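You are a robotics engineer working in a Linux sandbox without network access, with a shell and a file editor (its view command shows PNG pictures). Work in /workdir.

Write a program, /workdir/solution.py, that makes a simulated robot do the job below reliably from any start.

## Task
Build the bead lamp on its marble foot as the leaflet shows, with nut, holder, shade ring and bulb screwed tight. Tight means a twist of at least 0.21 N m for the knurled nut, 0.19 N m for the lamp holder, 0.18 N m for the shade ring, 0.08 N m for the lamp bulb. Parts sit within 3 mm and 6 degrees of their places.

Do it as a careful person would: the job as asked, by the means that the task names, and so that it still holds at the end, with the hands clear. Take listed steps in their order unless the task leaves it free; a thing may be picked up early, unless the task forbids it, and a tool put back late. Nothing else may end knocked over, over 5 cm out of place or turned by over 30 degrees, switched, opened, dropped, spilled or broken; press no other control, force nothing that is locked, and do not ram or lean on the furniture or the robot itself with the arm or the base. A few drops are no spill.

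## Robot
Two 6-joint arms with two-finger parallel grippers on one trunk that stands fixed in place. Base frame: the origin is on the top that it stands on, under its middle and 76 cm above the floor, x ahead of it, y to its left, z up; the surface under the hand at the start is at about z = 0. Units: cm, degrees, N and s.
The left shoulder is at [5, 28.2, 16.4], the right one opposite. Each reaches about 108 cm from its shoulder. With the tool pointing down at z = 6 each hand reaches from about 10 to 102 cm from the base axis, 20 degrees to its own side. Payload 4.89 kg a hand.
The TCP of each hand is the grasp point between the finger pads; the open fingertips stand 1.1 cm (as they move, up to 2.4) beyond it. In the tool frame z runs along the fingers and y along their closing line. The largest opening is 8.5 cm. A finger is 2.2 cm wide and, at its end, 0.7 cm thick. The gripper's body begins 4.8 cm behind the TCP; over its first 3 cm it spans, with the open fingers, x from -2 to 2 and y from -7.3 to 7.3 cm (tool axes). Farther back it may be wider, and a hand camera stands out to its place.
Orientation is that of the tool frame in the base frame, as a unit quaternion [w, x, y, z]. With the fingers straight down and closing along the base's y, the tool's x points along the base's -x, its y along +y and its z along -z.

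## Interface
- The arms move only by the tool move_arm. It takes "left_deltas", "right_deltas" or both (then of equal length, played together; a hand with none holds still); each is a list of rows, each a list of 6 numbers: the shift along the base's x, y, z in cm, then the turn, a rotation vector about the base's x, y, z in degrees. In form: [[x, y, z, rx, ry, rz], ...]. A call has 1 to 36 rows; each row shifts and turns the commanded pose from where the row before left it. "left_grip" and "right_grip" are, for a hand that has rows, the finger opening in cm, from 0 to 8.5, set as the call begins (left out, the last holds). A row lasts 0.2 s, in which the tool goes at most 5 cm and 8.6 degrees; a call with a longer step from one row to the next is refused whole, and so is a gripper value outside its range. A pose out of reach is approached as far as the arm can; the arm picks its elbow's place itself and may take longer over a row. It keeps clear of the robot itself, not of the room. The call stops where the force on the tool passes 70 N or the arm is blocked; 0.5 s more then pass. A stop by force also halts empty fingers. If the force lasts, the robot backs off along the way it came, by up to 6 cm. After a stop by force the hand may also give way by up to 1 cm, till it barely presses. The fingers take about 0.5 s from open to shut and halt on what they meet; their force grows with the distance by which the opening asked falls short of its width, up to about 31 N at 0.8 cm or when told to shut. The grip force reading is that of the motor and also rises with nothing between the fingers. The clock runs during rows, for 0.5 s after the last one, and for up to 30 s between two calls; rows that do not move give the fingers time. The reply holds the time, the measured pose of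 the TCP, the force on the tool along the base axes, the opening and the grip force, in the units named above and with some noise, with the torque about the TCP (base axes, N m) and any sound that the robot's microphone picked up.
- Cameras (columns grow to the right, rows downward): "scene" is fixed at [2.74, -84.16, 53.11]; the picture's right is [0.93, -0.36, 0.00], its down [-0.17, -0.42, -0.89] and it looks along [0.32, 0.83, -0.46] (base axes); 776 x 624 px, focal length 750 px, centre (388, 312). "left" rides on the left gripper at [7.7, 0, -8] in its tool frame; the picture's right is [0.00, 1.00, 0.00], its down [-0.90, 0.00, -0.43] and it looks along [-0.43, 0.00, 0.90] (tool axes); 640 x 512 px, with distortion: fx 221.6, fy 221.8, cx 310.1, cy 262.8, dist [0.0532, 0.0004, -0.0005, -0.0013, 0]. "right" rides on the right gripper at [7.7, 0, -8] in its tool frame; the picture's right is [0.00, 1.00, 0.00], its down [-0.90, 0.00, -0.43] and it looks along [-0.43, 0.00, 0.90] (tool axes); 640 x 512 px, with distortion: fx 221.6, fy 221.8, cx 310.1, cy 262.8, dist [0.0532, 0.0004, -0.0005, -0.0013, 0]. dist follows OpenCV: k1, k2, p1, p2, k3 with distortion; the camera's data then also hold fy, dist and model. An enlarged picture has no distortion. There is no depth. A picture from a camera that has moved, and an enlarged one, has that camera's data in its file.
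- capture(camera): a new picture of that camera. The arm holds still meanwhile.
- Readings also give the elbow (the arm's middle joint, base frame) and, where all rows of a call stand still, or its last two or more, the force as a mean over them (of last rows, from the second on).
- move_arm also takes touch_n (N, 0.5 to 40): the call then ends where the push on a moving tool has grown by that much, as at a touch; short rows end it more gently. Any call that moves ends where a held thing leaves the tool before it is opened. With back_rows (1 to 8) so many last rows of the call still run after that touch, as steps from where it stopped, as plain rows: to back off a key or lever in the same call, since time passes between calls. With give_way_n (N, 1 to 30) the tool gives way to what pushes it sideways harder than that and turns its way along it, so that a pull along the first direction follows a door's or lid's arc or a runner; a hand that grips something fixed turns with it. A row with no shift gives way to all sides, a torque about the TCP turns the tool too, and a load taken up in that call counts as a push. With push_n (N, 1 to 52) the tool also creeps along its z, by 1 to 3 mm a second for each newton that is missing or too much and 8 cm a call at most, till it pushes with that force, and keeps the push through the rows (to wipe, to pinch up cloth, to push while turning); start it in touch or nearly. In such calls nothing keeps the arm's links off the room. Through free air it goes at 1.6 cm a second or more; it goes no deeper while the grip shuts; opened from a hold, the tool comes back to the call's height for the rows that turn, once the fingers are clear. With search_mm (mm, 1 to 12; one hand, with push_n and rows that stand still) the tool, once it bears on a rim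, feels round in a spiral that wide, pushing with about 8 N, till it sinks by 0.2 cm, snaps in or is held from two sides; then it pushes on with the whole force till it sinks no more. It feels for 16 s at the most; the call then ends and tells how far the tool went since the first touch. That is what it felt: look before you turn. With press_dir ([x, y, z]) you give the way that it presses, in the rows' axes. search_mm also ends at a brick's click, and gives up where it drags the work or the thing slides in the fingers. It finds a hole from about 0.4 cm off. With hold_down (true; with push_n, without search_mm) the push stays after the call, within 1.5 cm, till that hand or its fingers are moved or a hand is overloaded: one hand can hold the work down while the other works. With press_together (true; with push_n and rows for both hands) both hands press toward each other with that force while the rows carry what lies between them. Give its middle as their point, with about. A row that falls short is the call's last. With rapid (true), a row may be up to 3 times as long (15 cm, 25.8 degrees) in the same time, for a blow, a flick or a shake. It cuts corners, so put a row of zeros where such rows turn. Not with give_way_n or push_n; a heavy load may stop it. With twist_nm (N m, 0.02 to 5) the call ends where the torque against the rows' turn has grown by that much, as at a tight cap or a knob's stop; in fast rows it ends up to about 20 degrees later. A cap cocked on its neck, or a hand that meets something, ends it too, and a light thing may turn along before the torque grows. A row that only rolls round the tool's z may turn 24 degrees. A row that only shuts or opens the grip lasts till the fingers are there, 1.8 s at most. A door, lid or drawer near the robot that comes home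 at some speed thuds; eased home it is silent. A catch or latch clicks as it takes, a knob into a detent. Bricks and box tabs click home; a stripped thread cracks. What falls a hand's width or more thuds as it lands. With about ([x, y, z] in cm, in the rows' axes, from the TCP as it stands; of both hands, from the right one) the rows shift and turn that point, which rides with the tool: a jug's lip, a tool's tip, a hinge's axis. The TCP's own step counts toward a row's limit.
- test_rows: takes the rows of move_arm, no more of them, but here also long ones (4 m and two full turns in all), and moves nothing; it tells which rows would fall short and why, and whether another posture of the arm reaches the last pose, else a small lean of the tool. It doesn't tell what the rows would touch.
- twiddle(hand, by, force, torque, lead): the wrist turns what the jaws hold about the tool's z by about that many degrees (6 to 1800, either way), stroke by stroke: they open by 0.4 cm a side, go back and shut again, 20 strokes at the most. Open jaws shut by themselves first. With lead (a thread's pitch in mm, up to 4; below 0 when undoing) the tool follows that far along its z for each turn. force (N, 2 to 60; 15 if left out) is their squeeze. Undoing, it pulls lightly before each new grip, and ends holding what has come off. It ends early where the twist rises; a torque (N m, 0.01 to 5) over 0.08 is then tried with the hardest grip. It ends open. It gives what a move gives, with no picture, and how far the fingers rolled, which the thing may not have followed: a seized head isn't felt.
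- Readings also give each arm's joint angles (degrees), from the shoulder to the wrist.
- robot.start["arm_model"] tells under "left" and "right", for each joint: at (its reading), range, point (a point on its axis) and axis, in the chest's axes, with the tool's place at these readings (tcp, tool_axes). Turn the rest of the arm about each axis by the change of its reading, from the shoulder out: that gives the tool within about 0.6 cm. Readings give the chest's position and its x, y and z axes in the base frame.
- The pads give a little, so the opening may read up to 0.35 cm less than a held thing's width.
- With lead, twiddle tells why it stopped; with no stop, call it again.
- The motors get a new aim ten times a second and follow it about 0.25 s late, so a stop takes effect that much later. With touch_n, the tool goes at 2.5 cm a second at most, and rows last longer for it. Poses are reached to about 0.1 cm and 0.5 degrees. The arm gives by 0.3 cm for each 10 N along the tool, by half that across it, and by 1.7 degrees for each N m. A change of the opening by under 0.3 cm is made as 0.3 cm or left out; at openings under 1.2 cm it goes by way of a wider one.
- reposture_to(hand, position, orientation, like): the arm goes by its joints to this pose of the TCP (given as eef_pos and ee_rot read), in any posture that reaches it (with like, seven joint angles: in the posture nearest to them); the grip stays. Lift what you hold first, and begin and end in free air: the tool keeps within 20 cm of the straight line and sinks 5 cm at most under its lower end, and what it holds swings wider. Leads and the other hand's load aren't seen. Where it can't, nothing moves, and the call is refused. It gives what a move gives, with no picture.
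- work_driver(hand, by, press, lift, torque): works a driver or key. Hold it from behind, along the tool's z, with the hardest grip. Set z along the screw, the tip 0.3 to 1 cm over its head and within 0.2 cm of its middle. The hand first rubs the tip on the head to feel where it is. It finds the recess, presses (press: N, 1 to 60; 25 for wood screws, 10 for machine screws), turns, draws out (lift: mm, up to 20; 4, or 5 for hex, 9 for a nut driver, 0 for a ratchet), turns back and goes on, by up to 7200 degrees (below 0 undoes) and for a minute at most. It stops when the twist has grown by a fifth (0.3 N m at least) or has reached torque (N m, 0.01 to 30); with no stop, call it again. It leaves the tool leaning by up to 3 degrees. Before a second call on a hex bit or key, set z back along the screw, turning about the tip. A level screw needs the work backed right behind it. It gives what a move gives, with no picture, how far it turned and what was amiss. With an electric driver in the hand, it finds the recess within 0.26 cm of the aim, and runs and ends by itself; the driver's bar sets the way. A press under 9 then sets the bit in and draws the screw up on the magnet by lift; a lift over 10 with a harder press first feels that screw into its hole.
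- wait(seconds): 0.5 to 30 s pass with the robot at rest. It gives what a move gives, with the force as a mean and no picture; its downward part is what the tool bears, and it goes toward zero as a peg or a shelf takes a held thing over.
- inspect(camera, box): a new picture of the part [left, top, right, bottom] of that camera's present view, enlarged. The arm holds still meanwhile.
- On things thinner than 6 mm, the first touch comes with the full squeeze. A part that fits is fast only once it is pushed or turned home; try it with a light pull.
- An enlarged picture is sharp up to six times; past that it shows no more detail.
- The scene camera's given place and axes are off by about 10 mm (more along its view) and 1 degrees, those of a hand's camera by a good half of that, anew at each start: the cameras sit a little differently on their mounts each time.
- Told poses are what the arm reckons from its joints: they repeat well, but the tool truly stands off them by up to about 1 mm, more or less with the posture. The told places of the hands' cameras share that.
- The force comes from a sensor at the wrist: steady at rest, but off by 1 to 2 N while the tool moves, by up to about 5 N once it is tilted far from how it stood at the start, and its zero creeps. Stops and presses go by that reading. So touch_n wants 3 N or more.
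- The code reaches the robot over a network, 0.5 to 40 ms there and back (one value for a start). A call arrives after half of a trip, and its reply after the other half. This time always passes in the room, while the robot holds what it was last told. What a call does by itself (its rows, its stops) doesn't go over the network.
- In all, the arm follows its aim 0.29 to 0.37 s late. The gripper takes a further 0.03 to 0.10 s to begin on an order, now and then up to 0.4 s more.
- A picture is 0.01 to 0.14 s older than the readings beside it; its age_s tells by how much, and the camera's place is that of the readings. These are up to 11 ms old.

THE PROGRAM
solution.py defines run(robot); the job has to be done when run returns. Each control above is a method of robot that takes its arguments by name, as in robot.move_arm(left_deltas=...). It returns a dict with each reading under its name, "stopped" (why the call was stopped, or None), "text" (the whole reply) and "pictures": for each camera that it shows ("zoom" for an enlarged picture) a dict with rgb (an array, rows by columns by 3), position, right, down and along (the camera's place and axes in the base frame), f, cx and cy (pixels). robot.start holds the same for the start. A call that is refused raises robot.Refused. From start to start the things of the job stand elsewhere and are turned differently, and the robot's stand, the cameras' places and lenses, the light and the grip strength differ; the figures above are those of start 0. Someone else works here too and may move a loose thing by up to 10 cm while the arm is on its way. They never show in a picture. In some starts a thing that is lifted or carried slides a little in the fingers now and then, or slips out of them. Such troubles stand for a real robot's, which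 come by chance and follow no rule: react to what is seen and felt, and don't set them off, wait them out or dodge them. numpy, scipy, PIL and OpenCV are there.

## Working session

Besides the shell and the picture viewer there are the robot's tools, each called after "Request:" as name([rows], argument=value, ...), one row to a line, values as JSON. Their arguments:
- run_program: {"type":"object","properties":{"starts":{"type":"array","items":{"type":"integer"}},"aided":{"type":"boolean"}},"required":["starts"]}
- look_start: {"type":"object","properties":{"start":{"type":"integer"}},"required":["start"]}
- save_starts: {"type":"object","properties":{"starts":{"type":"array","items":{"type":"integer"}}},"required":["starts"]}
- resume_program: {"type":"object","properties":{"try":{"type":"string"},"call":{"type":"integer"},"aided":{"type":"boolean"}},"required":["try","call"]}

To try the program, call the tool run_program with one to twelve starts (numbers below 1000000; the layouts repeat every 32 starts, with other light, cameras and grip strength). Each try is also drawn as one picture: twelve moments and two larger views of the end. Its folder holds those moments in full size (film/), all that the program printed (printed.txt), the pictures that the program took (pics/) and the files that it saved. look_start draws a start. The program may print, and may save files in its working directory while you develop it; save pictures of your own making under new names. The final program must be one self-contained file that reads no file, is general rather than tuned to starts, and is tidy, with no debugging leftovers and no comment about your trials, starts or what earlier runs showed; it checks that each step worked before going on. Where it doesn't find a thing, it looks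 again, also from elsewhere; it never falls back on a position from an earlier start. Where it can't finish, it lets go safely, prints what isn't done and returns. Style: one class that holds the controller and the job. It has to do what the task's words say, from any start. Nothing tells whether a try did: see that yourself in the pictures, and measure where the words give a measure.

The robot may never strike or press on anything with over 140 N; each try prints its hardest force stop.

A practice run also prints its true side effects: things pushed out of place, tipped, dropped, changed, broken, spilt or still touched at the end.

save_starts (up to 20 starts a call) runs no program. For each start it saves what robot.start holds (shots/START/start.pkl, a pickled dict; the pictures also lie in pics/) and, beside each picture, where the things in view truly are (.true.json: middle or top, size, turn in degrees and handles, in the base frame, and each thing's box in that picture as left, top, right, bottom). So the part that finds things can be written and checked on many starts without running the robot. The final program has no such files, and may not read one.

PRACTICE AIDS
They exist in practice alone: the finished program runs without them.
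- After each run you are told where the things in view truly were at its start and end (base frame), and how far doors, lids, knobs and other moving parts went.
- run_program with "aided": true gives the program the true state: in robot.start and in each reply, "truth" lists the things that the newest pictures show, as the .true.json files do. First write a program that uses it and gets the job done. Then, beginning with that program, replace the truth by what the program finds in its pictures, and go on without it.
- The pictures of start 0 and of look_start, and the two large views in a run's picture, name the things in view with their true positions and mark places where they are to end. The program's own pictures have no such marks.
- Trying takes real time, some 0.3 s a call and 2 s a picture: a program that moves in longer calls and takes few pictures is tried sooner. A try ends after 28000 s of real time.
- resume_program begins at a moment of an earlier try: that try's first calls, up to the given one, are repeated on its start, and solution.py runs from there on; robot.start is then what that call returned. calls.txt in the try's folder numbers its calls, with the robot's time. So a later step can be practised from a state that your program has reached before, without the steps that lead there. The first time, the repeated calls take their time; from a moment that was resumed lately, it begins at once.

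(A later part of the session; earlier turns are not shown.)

```bash
cd /workdir/dev; wc -l p1_geometry.py p2_vision.py p3_job.py hook.py; cat p3_job.py | sed -n 1,420p
```

```text
  146 p1_geometry.py
  341 p2_vision.py
  890 p3_job.py
   67 hook.py
 1444 total

# ---------------------------------------------------------------- the hand

def pose(place, axes):
    return Record(place=np.array(place, float), axes=axes)


def shifted(start, offset):
    return pose(start.place + offset, start.axes)


def carried(hand, held):
    """A part that is given in the tool's frame, in the base frame."""
    return part(held.name, hand.place + hand.axes @ held.centre, hand.axes @ held.axis, held.score)


def in_tool(hand, thing):
    """A part that is given in the base frame, in the tool's frame."""
    return part(thing.name, (thing.centre - hand.place) @ hand.axes, thing.axis @ hand.axes, thing.score)


def spin_between(start, end):
    return np.degrees(Rotation.from_matrix(end.axes @ start.axes.T).as_rotvec())


def blend(start, end, share):
    spin = Rotation.from_rotvec(np.radians(spin_between(start, end)) * share).as_matrix()
    return pose(start.place + share * (end.place - start.place), spin @ start.axes)


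def rows_between(start, end, step, swivel=8.0):
    shift, spin = end.place - start.place, spin_between(start, end)
    count = int(max(np.linalg.norm(shift) / step, np.linalg.norm(spin) / swivel)) + 1
    return [(np.r_[shift, spin] / count).tolist()] * count


def hand_points(opening):
    """Points on the fingers, links, wrist and camera of a hand, in the tool's frame."""
    half, tip = opening / 2, fingertip(opening)
    points = [(x, side * (half + out), tip - back) for x in (-1.1, 0, 1.1) for side in (1, -1)
              for back in (0, 1, 2, 3.5) for out in (0, 0.75 + 0.35 * back)]
    knuckle = 5.2 + opening / 4
    points += [(x, y * span, z) for x in (-2, 2) for y in (-1, -0.6, 0.6, 1)
               for z, span in ((-3, half + 2.8), (-5, knuckle), (-8, knuckle))]
    points += [radius * level(azimuth) + z * UP for azimuth in range(0, 360, 24)
               for z, radius in ((-7, 3.9), (-10, 4.3), (-13, 4.5), (-16, 4.5), (-19, 4.8), (-23, 6.5))]
    points += [(8.3, 0, -9.3) + 3.2 * unit((x, y, z)) for x in (-1, 0, 1) for y in (-1, 0, 1) for z in (-1, 0, 1)]
    return np.array(points, float)


def lies(thing):
    return thing.name == 'bulb' and thing.axis[2] < 0.7


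def columns(thing):
    """Upright cylinders (x, y, radius, top) that together enclose the thing."""
    if thing.name == 'foot':
        return [(*thing.centre[:2], 5.5, MARBLE), (*thing.centre[:2], 1.2, thing.shape.height)]
    if thing.name == 'bulb':
        return [(*ball[:2], radius, ball[2] + radius) for along, radius in ((1.2, 1.6), (-0.5, 1.1), (-2, 0.9))
                for ball in [thing.centre + along * thing.axis]]
    radius = thing.shape.radius + 0.4 * thing.shape.height * np.hypot(*thing.axis[:2])
    return [(*thing.centre[:2], radius, thing.centre[2] + depth_below(thing.shape, -thing.axis))]


# ---------------------------------------------------------------- the job

def step(name, guide, mouth, seat, thread=None, twist=0.0):
    """One step of the leaflet. The part goes onto the guide; the heights are those of the part's underside:
    where it meets the guide, where it ends and where its thread takes. twist is what counts as tight."""
    return Record(name=name, guide=guide, mouth=mouth, seat=seat, thread=thread, twist=twist)


LEAFLET = [
    step('collar', 'rod tip', 13.1, 1.8),
    step('oak bead', 'rod tip', 13.1, 2.9),
    step('spacer', 'rod tip', 13.1, 5.5),
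    step('teal bead', 'rod tip', 13.1, 6.4),
    step('spacer', 'rod tip', 13.1, 8.6),
    step('red bead', 'rod tip', 13.1, 9.5),
    step('nut', 'rod tip', 13.1, 11.2, thread=12.1, twist=0.21),
    step('holder', 'rod tip', 13.1, 12.5, thread=12.9, twist=0.19),
    step('dish', 'holder', 15.7, 13.7),
    step('ring', 'holder', 15.7, 13.9, thread=14.45, twist=0.18),
    step('bulb', 'holder', 15.7, 13.8, thread=14.62, twist=0.08),
    step('shade', 'dish', 14.9, 13.9),
    step('lid', 'shade', 21.3, 20.55),
]
OTHER = {'right': 'left', 'left': 'right'}
SIDE = {'right': -1, 'left': 1}
READY_JOINTS = [0, 0, 0, 90, 90, 90, 0]
PARKED_JOINTS = [60, -27, 0, 62, 35, 90, 60]
SURVEYS = [[(37, -24), (37, 0), (37, 22)],
           [(42, -32), (32, -14), (42, -2), (32, 12), (42, 26)],
           [(33, -30), (28, -16), (44, -16), (26, 0), (44, 12), (28, 18), (35, 30)]]
STILL = [[0.0] * 6]
SEEN = 0.4
HANDOVER = pose((38, -16, 29), downward(-50))


class LampBuilder:
    """Finds the parts with the hand cameras and puts them on the foot in the leaflet's order."""

    def __init__(self, robot):
        self.robot = robot
        self.reading = robot.start
        self.aim = {hand: self.measured(hand) for hand in SIDE}
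        self.mount_error = {}
        self.hand = 'left'
        self.parked = set()
        self.table_tone = {}
        self.overheads = []
        self.loose = []
        self.mistaken = []
        self.lamp = []
        self.held = None
        self.held_width = 0.0
        self.offered = False
        self.steadying = None
        self.to_do = list(LEAFLET)

    # ------------------------------------------------------------ the whole job

    def run(self):
        try:
            self.persist(self.prepare)
            while self.to_do:
                task = self.to_do[0]
                self.persist(self.put_on, task)
                if task.twist:
                    self.persist(self.screw_tight, task)
                self.to_do.pop(0)
                print(f'{task.name}: done')
        except (RuntimeError, self.robot.Refused) as trouble:
            print(f'Stopped: {trouble}. Not done: {", ".join(task.name for task in self.to_do)}.')
        self.withdraw()

    def persist(self, action, *arguments):
        """Does an action; after a setback it takes stock and tries again."""
        for remaining in range(6, -1, -1):
            try:
                return action(*arguments)
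            except (RuntimeError, self.robot.Refused) as trouble:
                if not remaining:
                    raise
                print(f'Setback: {trouble}')
                self.take_stock()

    def take_stock(self):
        """Finds out what is still held, and lifts the hands out of harm's way."""
        self.act('wait', seconds=1.0)
        self.aim = {hand: self.measured(hand) for hand in SIDE}
        if not (self.held and self.gripping()):
            self.release()
        place = self.aim[self.hand].place
        if self.hand not in self.parked and place[2] < self.safe_height():
            at_lamp = self.lamp and apart(place, self.lamp[0].centre) < 6
            above = pose(at_height(place, self.safe_height() if at_lamp else place[2] + 6), self.aim[self.hand].axes)
            if self.move(above, step=0.3, touch_n=6) and at_lamp and self.measured().place[2] < place[2] + 1:
                self.release()
                self.move(above, step=1.0, touch_n=12)
        self.free_foot()

    def withdraw(self):
        """Puts down what is still held, and takes both hands clear."""
        for action in (self.take_stock, lambda: self.held and self.set_down(), lambda: self.park(self.hand)):
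            try:
                action()
            except (RuntimeError, self.robot.Refused) as trouble:
                print(f'While withdrawing: {trouble}')

    def prepare(self):
        """Calibrates both hand cameras, and finds the foot and the parts."""
        if not self.parked:
            for hand in SIDE:
                self.go(pose(at_height(self.aim[hand].place, 36), downward(0)), self.ready(hand), hand=hand)
            self.park(OTHER[self.hand])
        if not self.lamp:
            self.find_lamp()
        self.work_with('left')
        self.work_with('right')
        self.find_lamp()
        self.survey()

    # ------------------------------------------------------------ moving

    def act(self, control, **arguments):
        self.reading = getattr(self.robot, control)(**arguments)
        return self.reading['stopped']

    def measured(self, hand=None):
        hand = hand or self.hand
        w, x, y, z = self.reading[f'{hand}_ee_rot']
        return Record(place=np.array(self.reading[f'{hand}_eef_pos'], float),
                      axes=Rotation.from_quat([x, y, z, w]).as_matrix(), opening=self.reading[f'{hand}_opening'])

    def move(self, *poses, hand=None, step=4.0, grip=None, rest=1, **options):
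        """Takes a hand through the poses; gives the reason if it doesn't arrive."""
        hand = hand or self.hand
        rows, goal = [], self.aim[hand]
        for following in poses:
            rows += rows_between(goal, following, step) + STILL * rest
            goal = following
        if grip is not None:
            options[f'{hand}_grip'] = float(np.clip(grip, 0, 8.5))
        stopped = None
        while rows and not stopped:
            stopped = self.act('move_arm', **{f'{hand}_deltas': rows[:36]}, **options)
            rows = rows[36:]
        now = self.measured(hand)
        if not stopped and (np.linalg.norm(now.place - goal.place) > 0.7
                            or np.linalg.norm(spin_between(now, goal)) > 3):
            stopped = 'the hand fell short'
        self.aim[hand] = now if stopped else blend(goal, now, 0.4)
        return stopped

    def go(self, *poses, **options):
        stopped = self.move(*poses, **options)
        if stopped:
            raise RuntimeError(stopped)

    def settle(self, goal):
        """Goes to a nearby pose and takes out what error is left."""
        for _ in range(3):
            self.go(goal, step=2.0)
            if apart(self.measured().place, goal.place) < 0.06:
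                break

    def set_fingers(self, opening, hand=None):
        hand = hand or self.hand
        self.move(self.aim[hand], hand=hand, grip=opening, rest=4)

    def gripping(self):
        return (self.reading[f'{self.hand}_finger_force'] > 8
                and -0.45 < self.measured().opening - self.held_width < 0.3 and self.measured().opening > 0.15)

    def reposture(self, hand, goal, joints):
        x, y, z, w = Rotation.from_matrix(goal.axes).as_quat().tolist()
        stopped = self.act('reposture_to', hand=hand, position=goal.place.tolist(), orientation=[w, x, y, z],
                           like=joints)
        self.aim[hand] = self.measured(hand)
        if stopped:
            raise RuntimeError(stopped)

    def ready(self, hand):
        return pose((38, 28 * SIDE[hand], 34), downward(0))

    def park(self, hand):
        """Folds an arm up and back, which leaves the whole table to the other one."""
        if hand in self.parked:
            return
        if hand == self.hand:
            self.travel(self.ready(hand))
        model = self.robot.start['arm_model'][hand]
        goal = pose(model['tcp'], np.array(model['tool_axes']).T)
        for now, point, axis, wanted in list(zip(model['at'], model['point'], model['axis'], PARKED_JOINTS))[::-1]:
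            joint = turn(axis, wanted - now)
            goal = pose(point + joint @ (goal.place - point), joint @ goal.axes)
        self.reposture(hand, shifted(goal, self.reading['chest position']), PARKED_JOINTS)
        self.parked.add(hand)

    def unpark(self, hand):
        if hand in self.parked:
            self.parked.remove(hand)
            self.reposture(hand, self.ready(hand), READY_JOINTS)

    def work_with(self, hand):
        if hand != self.hand:
            self.park(self.hand)
            self.hand = hand
        self.unpark(hand)
        if hand not in self.mount_error:
            self.calibrate()

    def clearance(self, poses, opening, ignore=None):
        """For each pose, the room between the hand with its load and the things known to stand about."""
        points = hand_points(opening)
        if self.held:
            points = np.r_[points, surface(self.held, self.held.shape.radius / 2.5)]
        solids = [column for thing in self.loose + self.lamp if thing is not ignore for column in columns(thing)]
        x, y, radius, top = np.array(solids + [(0, 0, 1e3, -1)]).T[:, :, None]
        placed = [(at.place + points @ at.axes.T).T for at in poses]
        return np.array([np.maximum(np.hypot(px - x, py - y) - radius, pz - top).min() for px, py, pz in placed])

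    def safe_height(self):
        """The height of the TCP at which the hand and its load pass over everything."""
        hanging = self.held.centre[2] + self.held.shape.height / 2 if self.held else 0
        return max([13.1] + [columns(thing)[-1][3] for thing in self.lamp]) + max(hanging, 2.4) + 2.5

    def reachable(self, poses):
        start, rows = self.aim[self.hand], []
        for following in poses:
            rows += rows_between(start, following, 30, 60)
            start = following
        return 'every row is in reach' in self.robot.test_rows(**{f'{self.hand}_deltas': rows})['text']

    def halfway(self, start, end):
        """The pose halfway, turned the way round that keeps the wrist off its stop."""
        middle = 30 * -SIDE[self.hand]
        yaws = [(np.degrees(np.arctan2(-at.axes[0, 1], at.axes[1, 1])) - middle + 180) % 360 for at in (start, end)]
        turned_half = turn(UP, (yaws[1] - yaws[0]) / 2)
        return blend(pose(start.place, turned_half @ start.axes), pose(end.place, turned_half.T @ end.axes), 0.5)

    def route(self, goal, *beyond, ignore=None):
        """Poses that lead to the goal clear of everything, and from which those beyond are in reach; or None."""
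        start, opening = self.aim[self.hand], self.measured().opening
        ends = self.clearance([start, goal], opening, ignore)
        lowest = max(start.place[2], goal.place[2])
        heights = [0] + [z for z in (lowest, lowest + 3, self.safe_height(), self.safe_height() + 4) if z >= lowest]
        inward = goal.place + 9 * unit(at_height((33, 0) - goal.place[:2], 0))
        outward = start.place + 9 * unit(at_height((33, 0) - start.place[:2], 0))
        for leave, arrive in ((start.place, goal.place), (start.place, inward), (outward, goal.place)):
            for z in heights:
                first = pose(at_height(leave, max(z, start.place[2])), start.axes)
                last = pose(at_height(arrive, max(z, goal.place[2])), goal.axes)
                way = [start, first, self.halfway(first, last), last, goal]
                legs = [(a, b, len(rows_between(a, b, 1.5, 10))) for a, b in zip(way, way[1:])]
                passed = [blend(a, b, (k + 1) / n) for a, b, n in legs for k in range(n)]
                room = [np.minimum(ends - 0.1 + 0.1 * np.linalg.norm([at.place - start.place, at.place - goal.place],
                                                                     axis=1), 1.8).min() for at in passed]
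                if (self.clearance(passed, opening, ignore) >= room).all() and self.reachable(way[1:] + list(beyond)):
                    return [b for a, b in zip(way, way[1:]) if b is goal or len(rows_between(a, b, 0.05, 0.5)) > 1]
        return None

    def travel(self, goal, **options):
        way = self.route(goal)
        if not way:
            raise RuntimeError('there is no clear way for the hand')
        self.go(*way, step=3.0 if self.held else 4.5, **options)

    # ------------------------------------------------------------ looking

    def view_of(self, picture):
        view = Record(tone=tones(picture['rgb']), blurred={}, eye=np.array(picture['position'], float),
                      axes=np.array([picture['right'], picture['down'], picture['along']], float), f=picture['f'],
                      middle=np.array([picture['cx'], picture['cy']]) - 0.5, hand=self.measured(),
                      table=self.table_tone.get(self.hand))
        return remounted(view, self.mount_error.get(self.hand, np.zeros(6)))

    def zoom(self, box):
        return self.view_of(self.robot.inspect(camera=self.hand, box=[float(v) for v in box])['pictures']['zoom'])

    def look(self, centre, size):
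        """An enlarged picture of what lies within size of a point."""
        wide, now = self.view_of(self.robot.start['pictures'][self.hand]), self.measured()
        w, x, y, z = self.robot.start[f'{self.hand}_ee_rot']
        as_at_start = (self.robot.start[f'{self.hand}_eef_pos']
                       + Rotation.from_quat([x, y, z, w]).apply((centre - now.place) @ now.axes))
        distance = max((as_at_start - wide.eye) @ wide.axes[2], 1)
        half = min(size / distance * wide.f, 190) * np.array([1.25, 1])
        middle = np.clip(project(wide, as_at_start), half, wide.tone.shape[1::-1] - half)
        return self.zoom([*(middle - half), *(middle + half)])

    def calibrate(self):
        """Finds how the working hand's camera sits on its mount, from six views of the marble."""
        foot = at_height(self.lamp[0].centre, self.safe_height() + 2)
        side = SIDE[self.hand]
        for lift in (0, 2):
            views = []
            for offset, axes in (((0, 0, 0), downward(90 * side)), ((0, 0, 0), downward(0)),
                                 ((0, 0, 0), downward(-120 * side)), ((6, 8 * side, 0), downward(0)),
                                 ((-3, 0, 0), turn(Y, -20) @ downward(0)),
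                                 ((0, -8 * side, 2), turn(X, 20 * side) @ downward(0))):
                way = self.route(pose(foot + offset + lift * UP, axes))
                if way:
                    self.go(*way, grip=8.5)
                    views.append(self.look(at_height(foot, 3), 8))
            error, misfit = mounting_error(views, foot)
            if misfit < 0.04:
                self.mount_error[self.hand] = self.mount_error.get(self.hand, 0) + error
                return
        raise RuntimeError('the camera could not be calibrated on the marble')

    def overview(self, places):
        """Looks down on the table from these places."""
        views = []
        for x, y in sorted(places, key=lambda place: place[1], reverse=self.aim[self.hand].place[1] > 0):
            way = self.route(pose((x, y, 34), downward(0)))
            if way:
                self.go(*way, step=4.5)
                views.append(self.zoom([150, 30, 470, 286]))
        if not views:
            raise RuntimeError('the hand cannot get over the table')
        tone = np.median(np.concatenate([view.tone[::8, ::8].reshape(-1, 3) for view in views]), axis=0)
        for view in views:
            view.table = self.table_tone.setdefault(self.hand, tone)
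        self.overheads = [overhead(view, (4, view.eye[1] - 30), (56, view.eye[1] + 30), 1.5) for view in views]
        return views

    def find_lamp(self):
        """Finds the bare foot or, later on, the topmost part on it."""
        for places in SURVEYS:
            views = self.overview(places)
            if len(self.lamp) > 1:
                found = [self.spot(self.lamp[-1], view, (), 11) for view in views]
            else:
                found = candidates('foot', self.overheads)
            best = max(found, key=lambda t: t.score, default=None)
            if best and best.score > (0.6 if best.name == 'foot' else 1) * SEEN:
                self.lamp = self.lamp or [part('foot', at_height(best.centre, best.shape.height / 2))]
                self.centre_lamp(best.centre)
                return
        raise RuntimeError('the lamp is not to be seen')

    def centre_lamp(self, place):
        for thing in self.lamp:
            thing.centre[:2] = place[:2]

    def survey(self, wanted=None):
        """Brings the list of loose parts up to date; looks from more places while a needed one is in doubt."""
        names = [task.name for task in LEAFLET[len(self.lamp) - 1:]]
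        pool = [part(thing.name, thing.centre, thing.axis, min(thing.score, SEEN)) for thing in self.loose]
        for places in SURVEYS:
            views = self.overview(places)
            for thing in self.loose:
                again = refine(thing, views, (0.3, 0.2, 0.15), self.lamp, (1, 1, 0.3, 0.5))
                pool.append(part(thing.name, thing.centre, thing.axis, again.score))
            missing = self.assign(pool, names)
            pool += [thing for name in missing for thing in candidates(name, self.overheads, self.lamp)]
            missing = self.assign(pool, names)
```

```bash
cd /workdir/dev; sed -n 420,900p p3_job.py
```

```text
            missing = self.assign(pool, names)
            if not missing or wanted and wanted not in missing:
                break
        if any(lies(thing) for thing in self.loose):
            self.assign(pool + candidates('bulb stand', self.overheads, self.lamp), names + ['bulb stand'])
        if wanted and not any(thing.name == wanted for thing in self.loose):
            raise RuntimeError(f'the {wanted} is not to be seen')

    def assign(self, pool, names):
        """Takes the likeliest finds for the loose parts, one to a place; gives the names that stay in doubt."""
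        def merit(thing):
            far_out = max(apart(thing.centre, self.lamp[0].centre) - 36, 0)
            refuted = sum(other.name == thing.name and apart(thing.centre, other.centre) < 1 for other in self.mistaken)
            return thing.score - min(0.02 * far_out, 0.15) - 0.08 * refuted

        self.loose, open_names = [], list(names)
        for thing in sorted(pool, key=merit, reverse=True):
            taken = any(apart(thing.centre, other.centre) < max(thing.shape.radius, other.shape.radius)
                        for other in self.loose + self.lamp[:1])
            if thing.name in open_names and merit(thing) > 0.75 * SEEN and not taken:
                open_names.remove(thing.name)
                self.loose.append(thing)
        return {*open_names, *(thing.name for thing in self.loose if thing.score <= SEEN)}

    def spot(self, guess, view, others, reach=2.0):
        """Where a part that is upright and at a known height stands in a view."""
        def best_of(starts):
            return max((refine(start, [view], (0.25, 0.15, 0.1, 0.06, 0.06), others, (1, 1, 0, 0)) for start in starts),
                       key=lambda t: t.score)

        size = guess.shape.radius + guess.shape.height / 2 + reach + 2
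        top = overhead(view, guess.centre - size, guess.centre + size, guess.centre[2])
        near = best_of([guess, slide(top, guess, reach, others)])
        return best_of([near] + [part(near.name, near.centre + 0.25 * level(90 * k)) for k in range(4)])

    # ------------------------------------------------------------ picking up and putting down

    def grasps(self, thing, view=None):
        """Ways to take a part from above, the best first. The dish is taken by its rim, a lying bulb by its base."""
        shape, lean = thing.shape, np.hypot(*thing.axis[:2])
        underside = thing.centre - thing.axis * shape.height / 2
        if lies(thing):
            tips = thing.centre[2] - depth_below(shape, thing.axis) + 0.25
            heading = np.degrees(np.arctan2(thing.axis[1], thing.axis[0]))
            ways = [(underside + 0.5 * thing.axis, 1.35, heading + about, about / 20) for about in (0, 180)]
            ways += [(underside + 4.0 * thing.axis, shape.grip, heading + about, 14) for about in (0, 180)]
        else:
            tips = underside[2] + thing.axis[2] * shape.tips + 0.5 * lean
            tips = max(tips, BOARD + 0.12) if lean else tips
            middle = underside + thing.axis * (shape.tips + shape.height) / 2
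            ways = [(middle + rim * level(yaw + 90), shape.grip, yaw, abs(yaw) / 300)
                    for yaw in np.arange(-120, 181, 15) * -SIDE[self.hand]
                    for rim in ((4.0, -4.0) if thing.name == 'dish' else (0.0,))]
        options = []
        for (middle, width, yaw, drawback), spare in product(ways, (1.6, 0.9)):
            axes, opening = downward(yaw), min(width + spare, 8.5)
            grasp = pose(at_height(middle, tips + fingertip(width)), axes)
            room = self.clearance([grasp], opening, thing)[0]
            cost = (drawback + 3 * max(1.2 - room, 0) + (1.6 - spare) + 12 * abs(axes[:, 1] @ thing.axis)
                    + 0.3 * max(grasp.place[0] + 9 * axes[0, 0] - 42, 0) + 0.02 * apart(grasp.place, (33, 0)))
            if view and tips < BOARD + 0.1:
                prints = at_height(grasp.place, 0.4) + hand_points(opening + 0.6)[:48] @ axes.T * [1, 1, 0]
                cost -= 5 * float(np.sort((sample(view, prints[None], 3)[0] - view.table)[:, 1])[:8].mean())
            if room > -0.2:
                options.append(Record(**vars(grasp), width=width, opening=opening, cost=cost))
        return sorted(options, key=lambda option: option.cost)

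    def first_in_reach(self, grasps, tolerance=2.5):
        """The best of these grasps that the working hand can get to, or None."""
        for grasp in grasps[:24]:
            if grasp.cost < grasps[0].cost + tolerance and self.route(shifted(grasp, -8 * grasp.axes[:, 2]), grasp):
                return grasp
        return None

    def examine(self, thing, grasp):
        """Looks at a part from beside and from over its grasp; gives its true pose, or None if it isn't there."""
        over, views = shifted(grasp, -8 * grasp.axes[:, 2]), []
        size = np.hypot(thing.shape.radius, thing.shape.height / 2) + 1.5
        asides = [shifted(over, over.axes @ offset) for offset in ((0, 9, -2), (0, -9, -2), (-9, 0, -2), (-9, 0, -8))]
        for aside in sorted(asides[:3], key=lambda at: apart(at.place, self.aim[self.hand].place)) + asides[3:]:
            way = self.clearance([aside], 8.5)[0] > 1.5 and self.route(aside, over)
            if way:
                self.go(*way, step=4.5, grip=grasp.opening)
                views.append(self.look(thing.centre, size))
                break
        self.travel(over, grip=grasp.opening)
        views.append(self.look(thing.centre, size))
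        found = closest_fit(thing, views, self.lamp)
        self.loose = [other for other in self.loose if other is not thing]
        if found.score < 0.75 * SEEN or not plausible(found):
            self.mistaken.append(thing)
            return None, views[-1]
        self.loose.append(found)
        return found, views[-1]

    def pick_up(self, task):
        """Finds a part and takes it, if possible with the hand that has to go on with it."""
        name = task.name
        for _ in range(4):
            if not any(thing.name == name and thing.score > SEEN for thing in self.loose):
                self.survey(name)
            guess = max((thing for thing in self.loose if thing.name == name), key=lambda t: t.score)
            first = 'left' if lies(guess) else 'right' if task.twist else self.hand
            for hand, tolerance in ((first, 2.5), (OTHER[first], 2.5), (OTHER[first], 20), (first, 20)):
                self.work_with(hand)
                planned = self.first_in_reach(self.grasps(guess), tolerance)
                if planned:
                    break
            else:
                self.loose = [other for other in self.loose if other is not guess]
                self.mistaken.append(guess)
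                raise RuntimeError(f'neither hand can get to the {name}')
            thing, view = self.examine(guess, planned)
            if not thing or thing.score <= SEEN < guess.score:
                print(f'The {name} is not where it was.')
                continue
            options = self.grasps(thing, view)
            for option in options:
                option.cost += np.linalg.norm(spin_between(option, planned)) / 200
            grasp = self.first_in_reach(sorted(options, key=lambda option: option.cost), 20)
            if grasp and self.lift(thing, grasp):
                return
            if thing.score <= SEEN:
                self.mistaken.append(thing)
        raise RuntimeError(f'the {name} could not be picked up')

    def lift(self, thing, grasp):
        """Takes hold of a part and lifts it; tells whether it came along."""
        self.travel(shifted(grasp, 8 * UP), grip=grasp.opening)
        if self.close_on(thing, grasp):
            self.move(shifted(self.aim[self.hand], 3 * UP), step=1.0)
        if self.held and self.gripping():
            self.loose = [other for other in self.loose if other is not thing]
            return True
        self.held = None
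        self.set_fingers(grasp.opening)
        self.go(shifted(grasp, 8 * UP))
        return False

    def close_on(self, thing, grasp):
        """Lowers the open fingers round a part and shuts them; tells whether they have it."""
        over_it = thing.centre[2] + depth_below(thing.shape, -thing.axis) + 3.2
        self.settle(pose(at_height(grasp.place, over_it), grasp.axes))
        if self.move(grasp, step=0.45, touch_n=6) and self.measured().place[2] > grasp.place[2] + 0.2:
            return False
        self.set_fingers(grasp.width - 0.6 if thing.name == 'shade' else 0)
        self.held, self.held_width = in_tool(self.measured(), thing), grasp.width
        if thing.name != 'dish':
            self.held.centre[1] = 0
        if not self.gripping():
            self.held = None
        return bool(self.held)

    def hand_over(self):
        """The left hand, which has the bulb by its base, turns it upright for the right hand to take by the globe."""
        in_left, base_width, shape = self.held, self.held_width, self.held.shape
        tilted = swing(HANDOVER.axes @ (in_left.axis * [1, 0, 1]), UP) @ HANDOVER.axes
        offer = pose(HANDOVER.place - tilted @ in_left.centre, tilted)
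        approach = [self.ready('left'), shifted(offer, -8 * tilted[:, 2])]
        grasp = shifted(HANDOVER, (shape.tips - shape.height / 2 + fingertip(shape.grip)) * UP)
        self.travel(approach[0])
        self.unpark('right')
        self.go(shifted(grasp, 10 * UP), hand='right', grip=shape.grip + 2.4)
        try:
            self.go(approach[1], offer, step=3.0)
            self.hand, self.held = 'right', None
            bulb = self.spot(part('bulb', HANDOVER.place), self.look(HANDOVER.place, 4.5), (), 1.0)
            bulb = bulb if bulb.score > 0.5 * SEEN else part('bulb', HANDOVER.place)
            if not self.close_on(bulb, Record(**vars(shifted(grasp, bulb.centre - HANDOVER.place)), width=shape.grip)):
                raise RuntimeError('the right hand did not get the bulb')
            self.set_fingers(base_width + 1.2, 'left')
        finally:
            if self.hand == 'right' and not self.held:
                self.set_fingers(shape.grip + 2.4)
                self.move(shifted(grasp, 10 * UP))
                self.hand, self.held, self.held_width = 'left', in_left, base_width
            self.move(*approach[::-1], hand='left', step=3.0)
            self.park(OTHER[self.hand])

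    def free_spot(self):
        """A bare place on the table beside the foot, in reach of both hands."""
        def cost(place):
            busy = 0.0
            for top in self.overheads:
                column, row = np.round(project(top, at_height(place, top.z))).astype(int)
                window = np.s_[max(row - 40, 0):max(row + 40, 0), max(column - 40, 0):max(column + 40, 0)]
                if top.valid[window].sum() > 3000:
                    busy = max(busy, float((top.maps.max(axis=0)[window] > 110).mean()))
            room = min([apart(place, thing.centre) - thing.shape.radius for thing in self.loose + self.lamp])
            return 60 * busy + max(9 - room, 0) + 0.1 * apart(place, self.lamp[0].centre + (3, 14, 0))

        return min((at_height(self.lamp[0].centre + (dx, dy, 0), 0) for dx in range(-3, 10, 3)
                    for dy in range(11, 24, 3)), key=cost)

    def set_down(self):
        """Puts the held part on a bare place, where it comes to lie flat and can be taken anew."""
        axes, name = downward(-160 if self.held.axis[0] > 0.9 else 0), self.held.name
        load = carried(pose((0, 0, 0), axes), self.held)
        goal = pose(self.free_spot() + depth_below(load.shape, load.axis) * UP - load.centre, axes)
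        self.travel(shifted(goal, 4 * UP))
        self.move(shifted(goal, -0.1 * UP), step=0.4, touch_n=4)
        load = carried(self.measured(), self.held)
        self.release()
        self.act('wait', seconds=2.0)
        self.go(shifted(self.aim[self.hand], 8 * UP), step=2.0)
        resting = load if lies(load) else part(name, at_height(load.centre, load.shape.height / 2))
        self.loose.append(part(name, resting.centre, resting.axis, 1.0))

    def release(self):
        self.set_fingers(self.measured().opening + 1.55)
        self.held = None

    # ------------------------------------------------------------ assembling

    def guide_of(self, task):
        if task.guide == 'rod tip':
            return part('rod tip', at_height(self.lamp[0].centre, 12.0))
        return next(thing for thing in self.lamp if thing.name == task.guide)

    def sighting_pose(self, task, axes):
        """A pose over the lamp from which the camera sees the guide past the held part."""
        guide, shape = self.guide_of(task), self.held.shape
        hanging = self.held.centre[2] + shape.height / 2
        z = self.safe_height() + 1
        reach = (7.7 - max(shape.radius, 1.3)) * (8 + z - task.mouth) / (8 + hanging)
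        aside = max(8.3 + max(guide.shape.radius, 1.8) - reach, 0)
        return pose(at_height(guide.centre, z) - axes @ (aside, self.held.centre[1], 0), axes)

    def sight_guide(self, task):
        """Measures where the guide stands; tells whether it was seen."""
        guide = self.guide_of(task)
        marker = self.lamp[-1] if task.guide == 'rod tip' else guide
        view = self.look((guide.centre + marker.centre) / 2,
                         marker.shape.radius + 1.5 + 0.25 * (guide.centre[2] - marker.centre[2]))
        others = [thing for thing in self.lamp if thing is not marker] + [carried(view.hand, self.held)]
        found = self.spot(marker, view, others)
        if found.score < 0.75 * SEEN:
            return False
        self.centre_lamp(found.centre)
        if marker is not guide:
            others = self.lamp[1:] + others[-1:]
            tip = refine(self.guide_of(task), [view], (0.2, 0.15, 0.1, 0.06, 0.06), others, (1, 1, 0, 0))
            if tip.score > 0.5 * SEEN and apart(tip.centre, found.centre) < 0.3:
                self.centre_lamp(tip.centre)
        return True

    def sight_load(self):
        """How the held part sits in the fingers now, in the tool's frame."""
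        expected = carried(self.measured(), self.held)
        view = self.look(expected.centre, np.hypot(expected.shape.radius, expected.shape.height / 2) + 1)
        if not self.gripping():
            raise RuntimeError(f'the {expected.name} has slipped out')
        steady = refine(expected, [view], (0.2, 0.15, 0.1, 0.06, 0.06), self.lamp, (1, 1, 0, 0))
        starts = [steady] + [part(expected.name, expected.centre + view.hand.axes @ (x, 0, z),
                                  turn(view.hand.axes[:, 1], tilt) @ expected.axis)
                             for x, z, tilt in ((0, 0.4, 0), (0.4, 0, 0), (-0.4, 0, 0), (0, 0, 10), (0, 0, -10))]
        slid = max((refine(start, [view], others=self.lamp) for start in starts), key=lambda t: t.score)
        unmoved = angle(slid.axis, steady.axis) < 3 and abs(slid.centre[2] - steady.centre[2]) < 0.2
        return in_tool(view.hand, steady if unmoved or steady.score > 0.95 * slid.score else slid)

    def check_hold(self):
        """Measures how the part sits in the fingers; tells whether it sits square enough to be fitted."""
        before, seen = self.held, self.sight_load()
        if seen.score < 0.6 * SEEN:
            return False
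        self.held = seen
        leeway = 4 if seen.name == 'bulb' else 2 if seen.shape.radius > 3 else 1
        return (angle(seen.axis, -UP) < 4 * leeway and abs(seen.centre[0]) < 0.35 * leeway
                and abs(seen.centre[2] - before.centre[2]) < 0.4 * leeway)

    def over_guide(self, axes, underside, nudge=(0, 0)):
        """The pose that holds the part upright on the lamp's axis, with its underside at this height."""
        axes = swing(axes @ self.held.axis, UP) @ axes
        bottom = axes @ (self.held.centre - self.held.axis * self.held.shape.height / 2)
        return pose(at_height(self.lamp[0].centre[:2] + nudge, underside) - bottom, axes)

    def underside(self):
        return carried(self.measured(), self.held).centre[2] - self.held.shape.height / 2

    def put_on(self, task):
        """Leaves a part in its place on the lamp, or started on its thread."""
        axes = downward(90 if task.twist else 0)
        if not (self.offered and not self.held and self.in_place(task, task.thread or task.seat, self.lamp)):
            self.offered = False
            self.fetch(task, axes)
            if task.twist:
                self.steady_foot()
            self.offered = True
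            self.enter(task, axes)
            self.release()
            if not task.twist and not self.in_place(task, task.seat, self.lamp):
                raise RuntimeError(f'the {task.name} is not in its place')
        self.offered = False
        self.lamp.append(part(task.name, at_height(self.lamp[0].centre, task.seat + SHAPES[task.name].height / 2)))

    def fetch(self, task, axes):
        """Brings a part over the lamp, square in the fingers; what has to be screwed, in the right hand."""
        for _ in range(6):
            if not self.held:
                self.pick_up(task)
            if task.name == 'bulb' and self.hand == 'left' and self.held.axis[0] < -0.9 and self.held_width < 2:
                self.hand_over()
            if (angle(self.held.axis, -UP) < (16 if task.name == 'bulb' else 4)
                    and not (task.twist and self.hand == 'left')):
                self.travel(self.sighting_pose(task, axes))
                if self.check_hold():
                    if self.sight_guide(task):
                        return
                    self.set_down()
                    self.find_lamp()
                    continue
            self.set_down()
        raise RuntimeError(f'the {task.name} could not be lined up with the lamp')

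    def enter(self, task, axes):
        """Lowers the held part onto its guide, feeling round for the way in if it lands on the rim."""
        nudges = [np.zeros(2)] * 2 + [0.14 * level(60 * k)[:2] for k in range(6)]
        for attempt, nudge in enumerate(nudges):
            if attempt == 1 or task.twist and attempt == 0:
                self.go(pose(at_height(self.aim[self.hand].place, self.safe_height() + 1), axes), step=2.0)
                self.go(self.sighting_pose(task, axes))
                if not (self.check_hold() and self.sight_guide(task)):
                    raise RuntimeError(f'the {task.name} and the lamp could not be lined up')
            if attempt < 2:
                self.go(pose(at_height(self.over_guide(axes, 0).place, self.aim[self.hand].place[2]), axes), step=2.0)
            self.settle(self.over_guide(axes, task.mouth + 0.6, nudge))
            if self.start_thread(task, axes, nudge) if task.twist else self.slip_on(task, axes, nudge):
                return
            lifted = shifted(self.aim[self.hand], (task.mouth + 0.6 - self.underside()) * UP)
            self.go(lifted, step=0.3, touch_n=8)
            self.go(self.halfway(lifted, pose(lifted.place, axes)), pose(lifted.place, axes))
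        raise RuntimeError(f'the {task.name} would not go on')

    def feel_down(self, axes, underside, nudge, step, force):
        """Lowers the held part until it meets something or is down at this height; gives where it is then."""
        self.move(self.over_guide(axes, underside, nudge), step=step, touch_n=force)
        if not self.gripping():
            raise RuntimeError(f'the {self.held.name} has slipped out')
        return self.underside()

    def slip_on(self, task, axes, nudge):
        """Takes a part without a thread as far down its guide as the hand can go; tells whether it went on."""
        if task.guide == 'rod tip':
            if self.feel_down(axes, task.mouth - 0.9, nudge, 0.12, 5) > task.mouth - 0.35:
                return False
            hanging = self.measured().place[2] - self.underside()
            self.feel_down(axes, max(task.seat + 0.05, task.mouth - 4.4 - hanging), nudge, 0.35, 8)
            return True
        reached = self.feel_down(axes, task.seat - 0.1, nudge, 0.1, 4)
        if task.seat + 0.3 < reached < task.mouth - 0.35:
            reached = self.feel_down(axes, task.seat, nudge, 0.1, 7)
        seen = self.sight_load()
        if seen.score > SEEN and angle(seen.axis, self.held.axis) > 6:
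            self.held = seen
            raise RuntimeError(f'the {task.name} has caught on the rim')
        return reached < task.seat + 0.3

    def in_place(self, task, underside, beneath):
        """Backs off and checks by eye that a part sits upright at this height on the lamp's axis."""
        thing = part(task.name, at_height(self.lamp[0].centre, underside + SHAPES[task.name].height / 2))
        z = max(self.safe_height(), underside + thing.shape.height + 5) + 2
        self.go(pose(at_height(self.aim[self.hand].place, z), self.aim[self.hand].axes), step=2.5)
        views = []
        for offset in ((-2, 0, 0), (2, 8 * SIDE[self.hand], 0), (-6, 4 * SIDE[self.hand], 0)):
            self.travel(pose(at_height(thing.centre, z) + offset, downward(0)))
            views.append(self.look(thing.centre, np.hypot(thing.shape.radius, thing.shape.height / 2) + 1.5))
            found = self.spot(thing, views[-1], beneath, 1.0)
            free = refine(found, views, (0.2, 0.1, 0.1, 0.06), beneath)
            if (len(views) > 1 and found.score > 0.75 * SEEN and apart(found.centre, thing.centre) < 0.8
                    and angle(free.axis, UP) < 5 and abs(free.centre[2] - thing.centre[2]) < 0.3):
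                self.centre_lamp(found.centre)
                return True
        return False

    # ------------------------------------------------------------ screwing

    def steady_foot(self):
        """Presses the marble down with the shut left hand, so that the foot neither tips nor turns along."""
        if self.steadying:
            return
        out = level(75)
        along, beneath = unit(-out - UP), unit(out - UP)
        axes = np.c_[np.cross(beneath, along), beneath, along]
        touch = pose(at_height(self.lamp[0].centre, MARBLE) + 4.4 * out - 2.38 * along - 0.7 * beneath, axes)
        self.unpark('left')
        self.steadying = [shifted(touch, 2.5 * UP + out), shifted(touch, 13 * out + 18 * UP), self.ready('left')]
        self.go(*self.steadying[1::-1], shifted(touch, 0.5 * UP), hand='left', grip=0)
        stopped = self.act('move_arm', left_deltas=STILL * 8, push_n=30, press_dir=[0, 0, -1], hold_down=True)
        self.aim['left'] = self.measured('left')
        if stopped or abs(self.aim['left'].place[2] - touch.place[2]) > 0.9:
            raise RuntimeError('the left hand did not land on the marble')

    def free_foot(self):
        if self.steadying:
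            way, self.steadying = self.steadying, None
            self.aim['left'] = self.measured('left')
            self.move(*[at for at in way if at.place[2] > self.aim['left'].place[2]], hand='left', step=3.0)
            self.park('left')

    def lifting_force(self):
        self.act('wait', seconds=0.5)
        return self.reading[f'{self.hand}_ft_force'][2]

    def twist(self):
        """The twist against tightening, as the mean of a few readings."""
        readings = []
        for _ in range(3):
            self.act('wait', seconds=0.5)
            readings.append(self.reading[f'{self.hand}_moment'][2])
        return float(np.mean(readings))

    def start_thread(self, task, axes, nudge):
        """Sets the part on its thread and turns it in by half a turn; tells whether it then resists a light pull."""
        weightless = self.lifting_force()
        reached = self.feel_down(axes, task.thread - 0.4, nudge, 0.12, 5)
        if task.thread + 0.3 < reached < task.mouth:
            reached = self.feel_down(axes, task.thread - 0.4, nudge, 0.1, 8)
        if reached > task.thread + 0.3:
            return False
        offset = carried(self.measured(), self.held).centre - self.measured().place
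        self.act('move_arm', right_deltas=[[0, 0, 0, 0, 0, -8.0]] * 25, push_n=4, press_dir=[0, 0, -1],
                 about=offset.tolist())
        self.aim['right'] = pushing = self.measured()
        for pull in (0.25, 0.4, 0.55):
            self.move(shifted(pushing, pull * UP), step=0.1)
            if self.lifting_force() < weightless - 2.5:
                self.move(shifted(pushing, 0.05 * UP), step=0.2)
                return True
        return False

    def screw_tight(self, task):
        """Runs the part down its thread, proves the twist at the wrist and checks the result by eye."""
        shape = SHAPES[task.name]
        height = task.seat + shape.tips + fingertip(shape.grip)
        if apart(self.aim['right'].place, self.lamp[0].centre) > 1:
            self.travel(pose(at_height(self.lamp[0].centre, self.safe_height()), downward(0)), grip=shape.grip + 1.5)
        self.steady_foot()
        for _ in range(7):
            yaw = np.degrees(np.arctan2(-self.aim['right'].axes[0, 1], self.aim['right'].axes[1, 1]))
            self.move(pose(at_height(self.lamp[0].centre, height + 0.1), downward(yaw)), step=0.4, touch_n=6)
            stopped = self.act('twiddle', hand='right', by=900, force=15, lead=0.5, torque=1.3 * task.twist)
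            self.aim['right'] = self.measured()
            if stopped and self.proves_tight(task):
                break
        else:
            raise RuntimeError(f'the {task.name} does not come tight')
        seated = self.in_place(task, task.seat, self.lamp[:-1])
        self.free_foot()
        if not seated:
            raise RuntimeError(f'the {task.name} is not seated')

    def proves_tight(self, task):
        """Grips the part hard and turns on in small steps until it bears well over the twist asked for."""
        if self.reading['right_joint angles'][-1] > 100:
            self.go(pose(self.aim['right'].place, turn(UP, 75) @ self.aim['right'].axes))
        slack = self.twist()
        self.set_fingers(0)
        wanted, borne, rows = 1.3 * task.twist + 0.02, [0.0], 1
        while borne[-1] < wanted and len(borne) < 16:
            self.act('move_arm', right_deltas=[[0, 0, 0, 0, 0, -0.4]] * rows)
            borne.append(self.twist() - slack)
            turning = len(borne) > 3 and borne[-1] < borne[-2] + 0.06
            rows = int(np.clip((wanted - borne[-1]) / 0.006, 1, 12)) if turning else 1
        self.aim['right'] = self.measured()
        self.set_fingers(SHAPES[task.name].grip + 1.2)
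        print(f'{task.name}: bears a twist of {borne[-1]:.2f} N m')
        return borne[-1] >= wanted


def run(robot):
    LampBuilder(robot).run()
```

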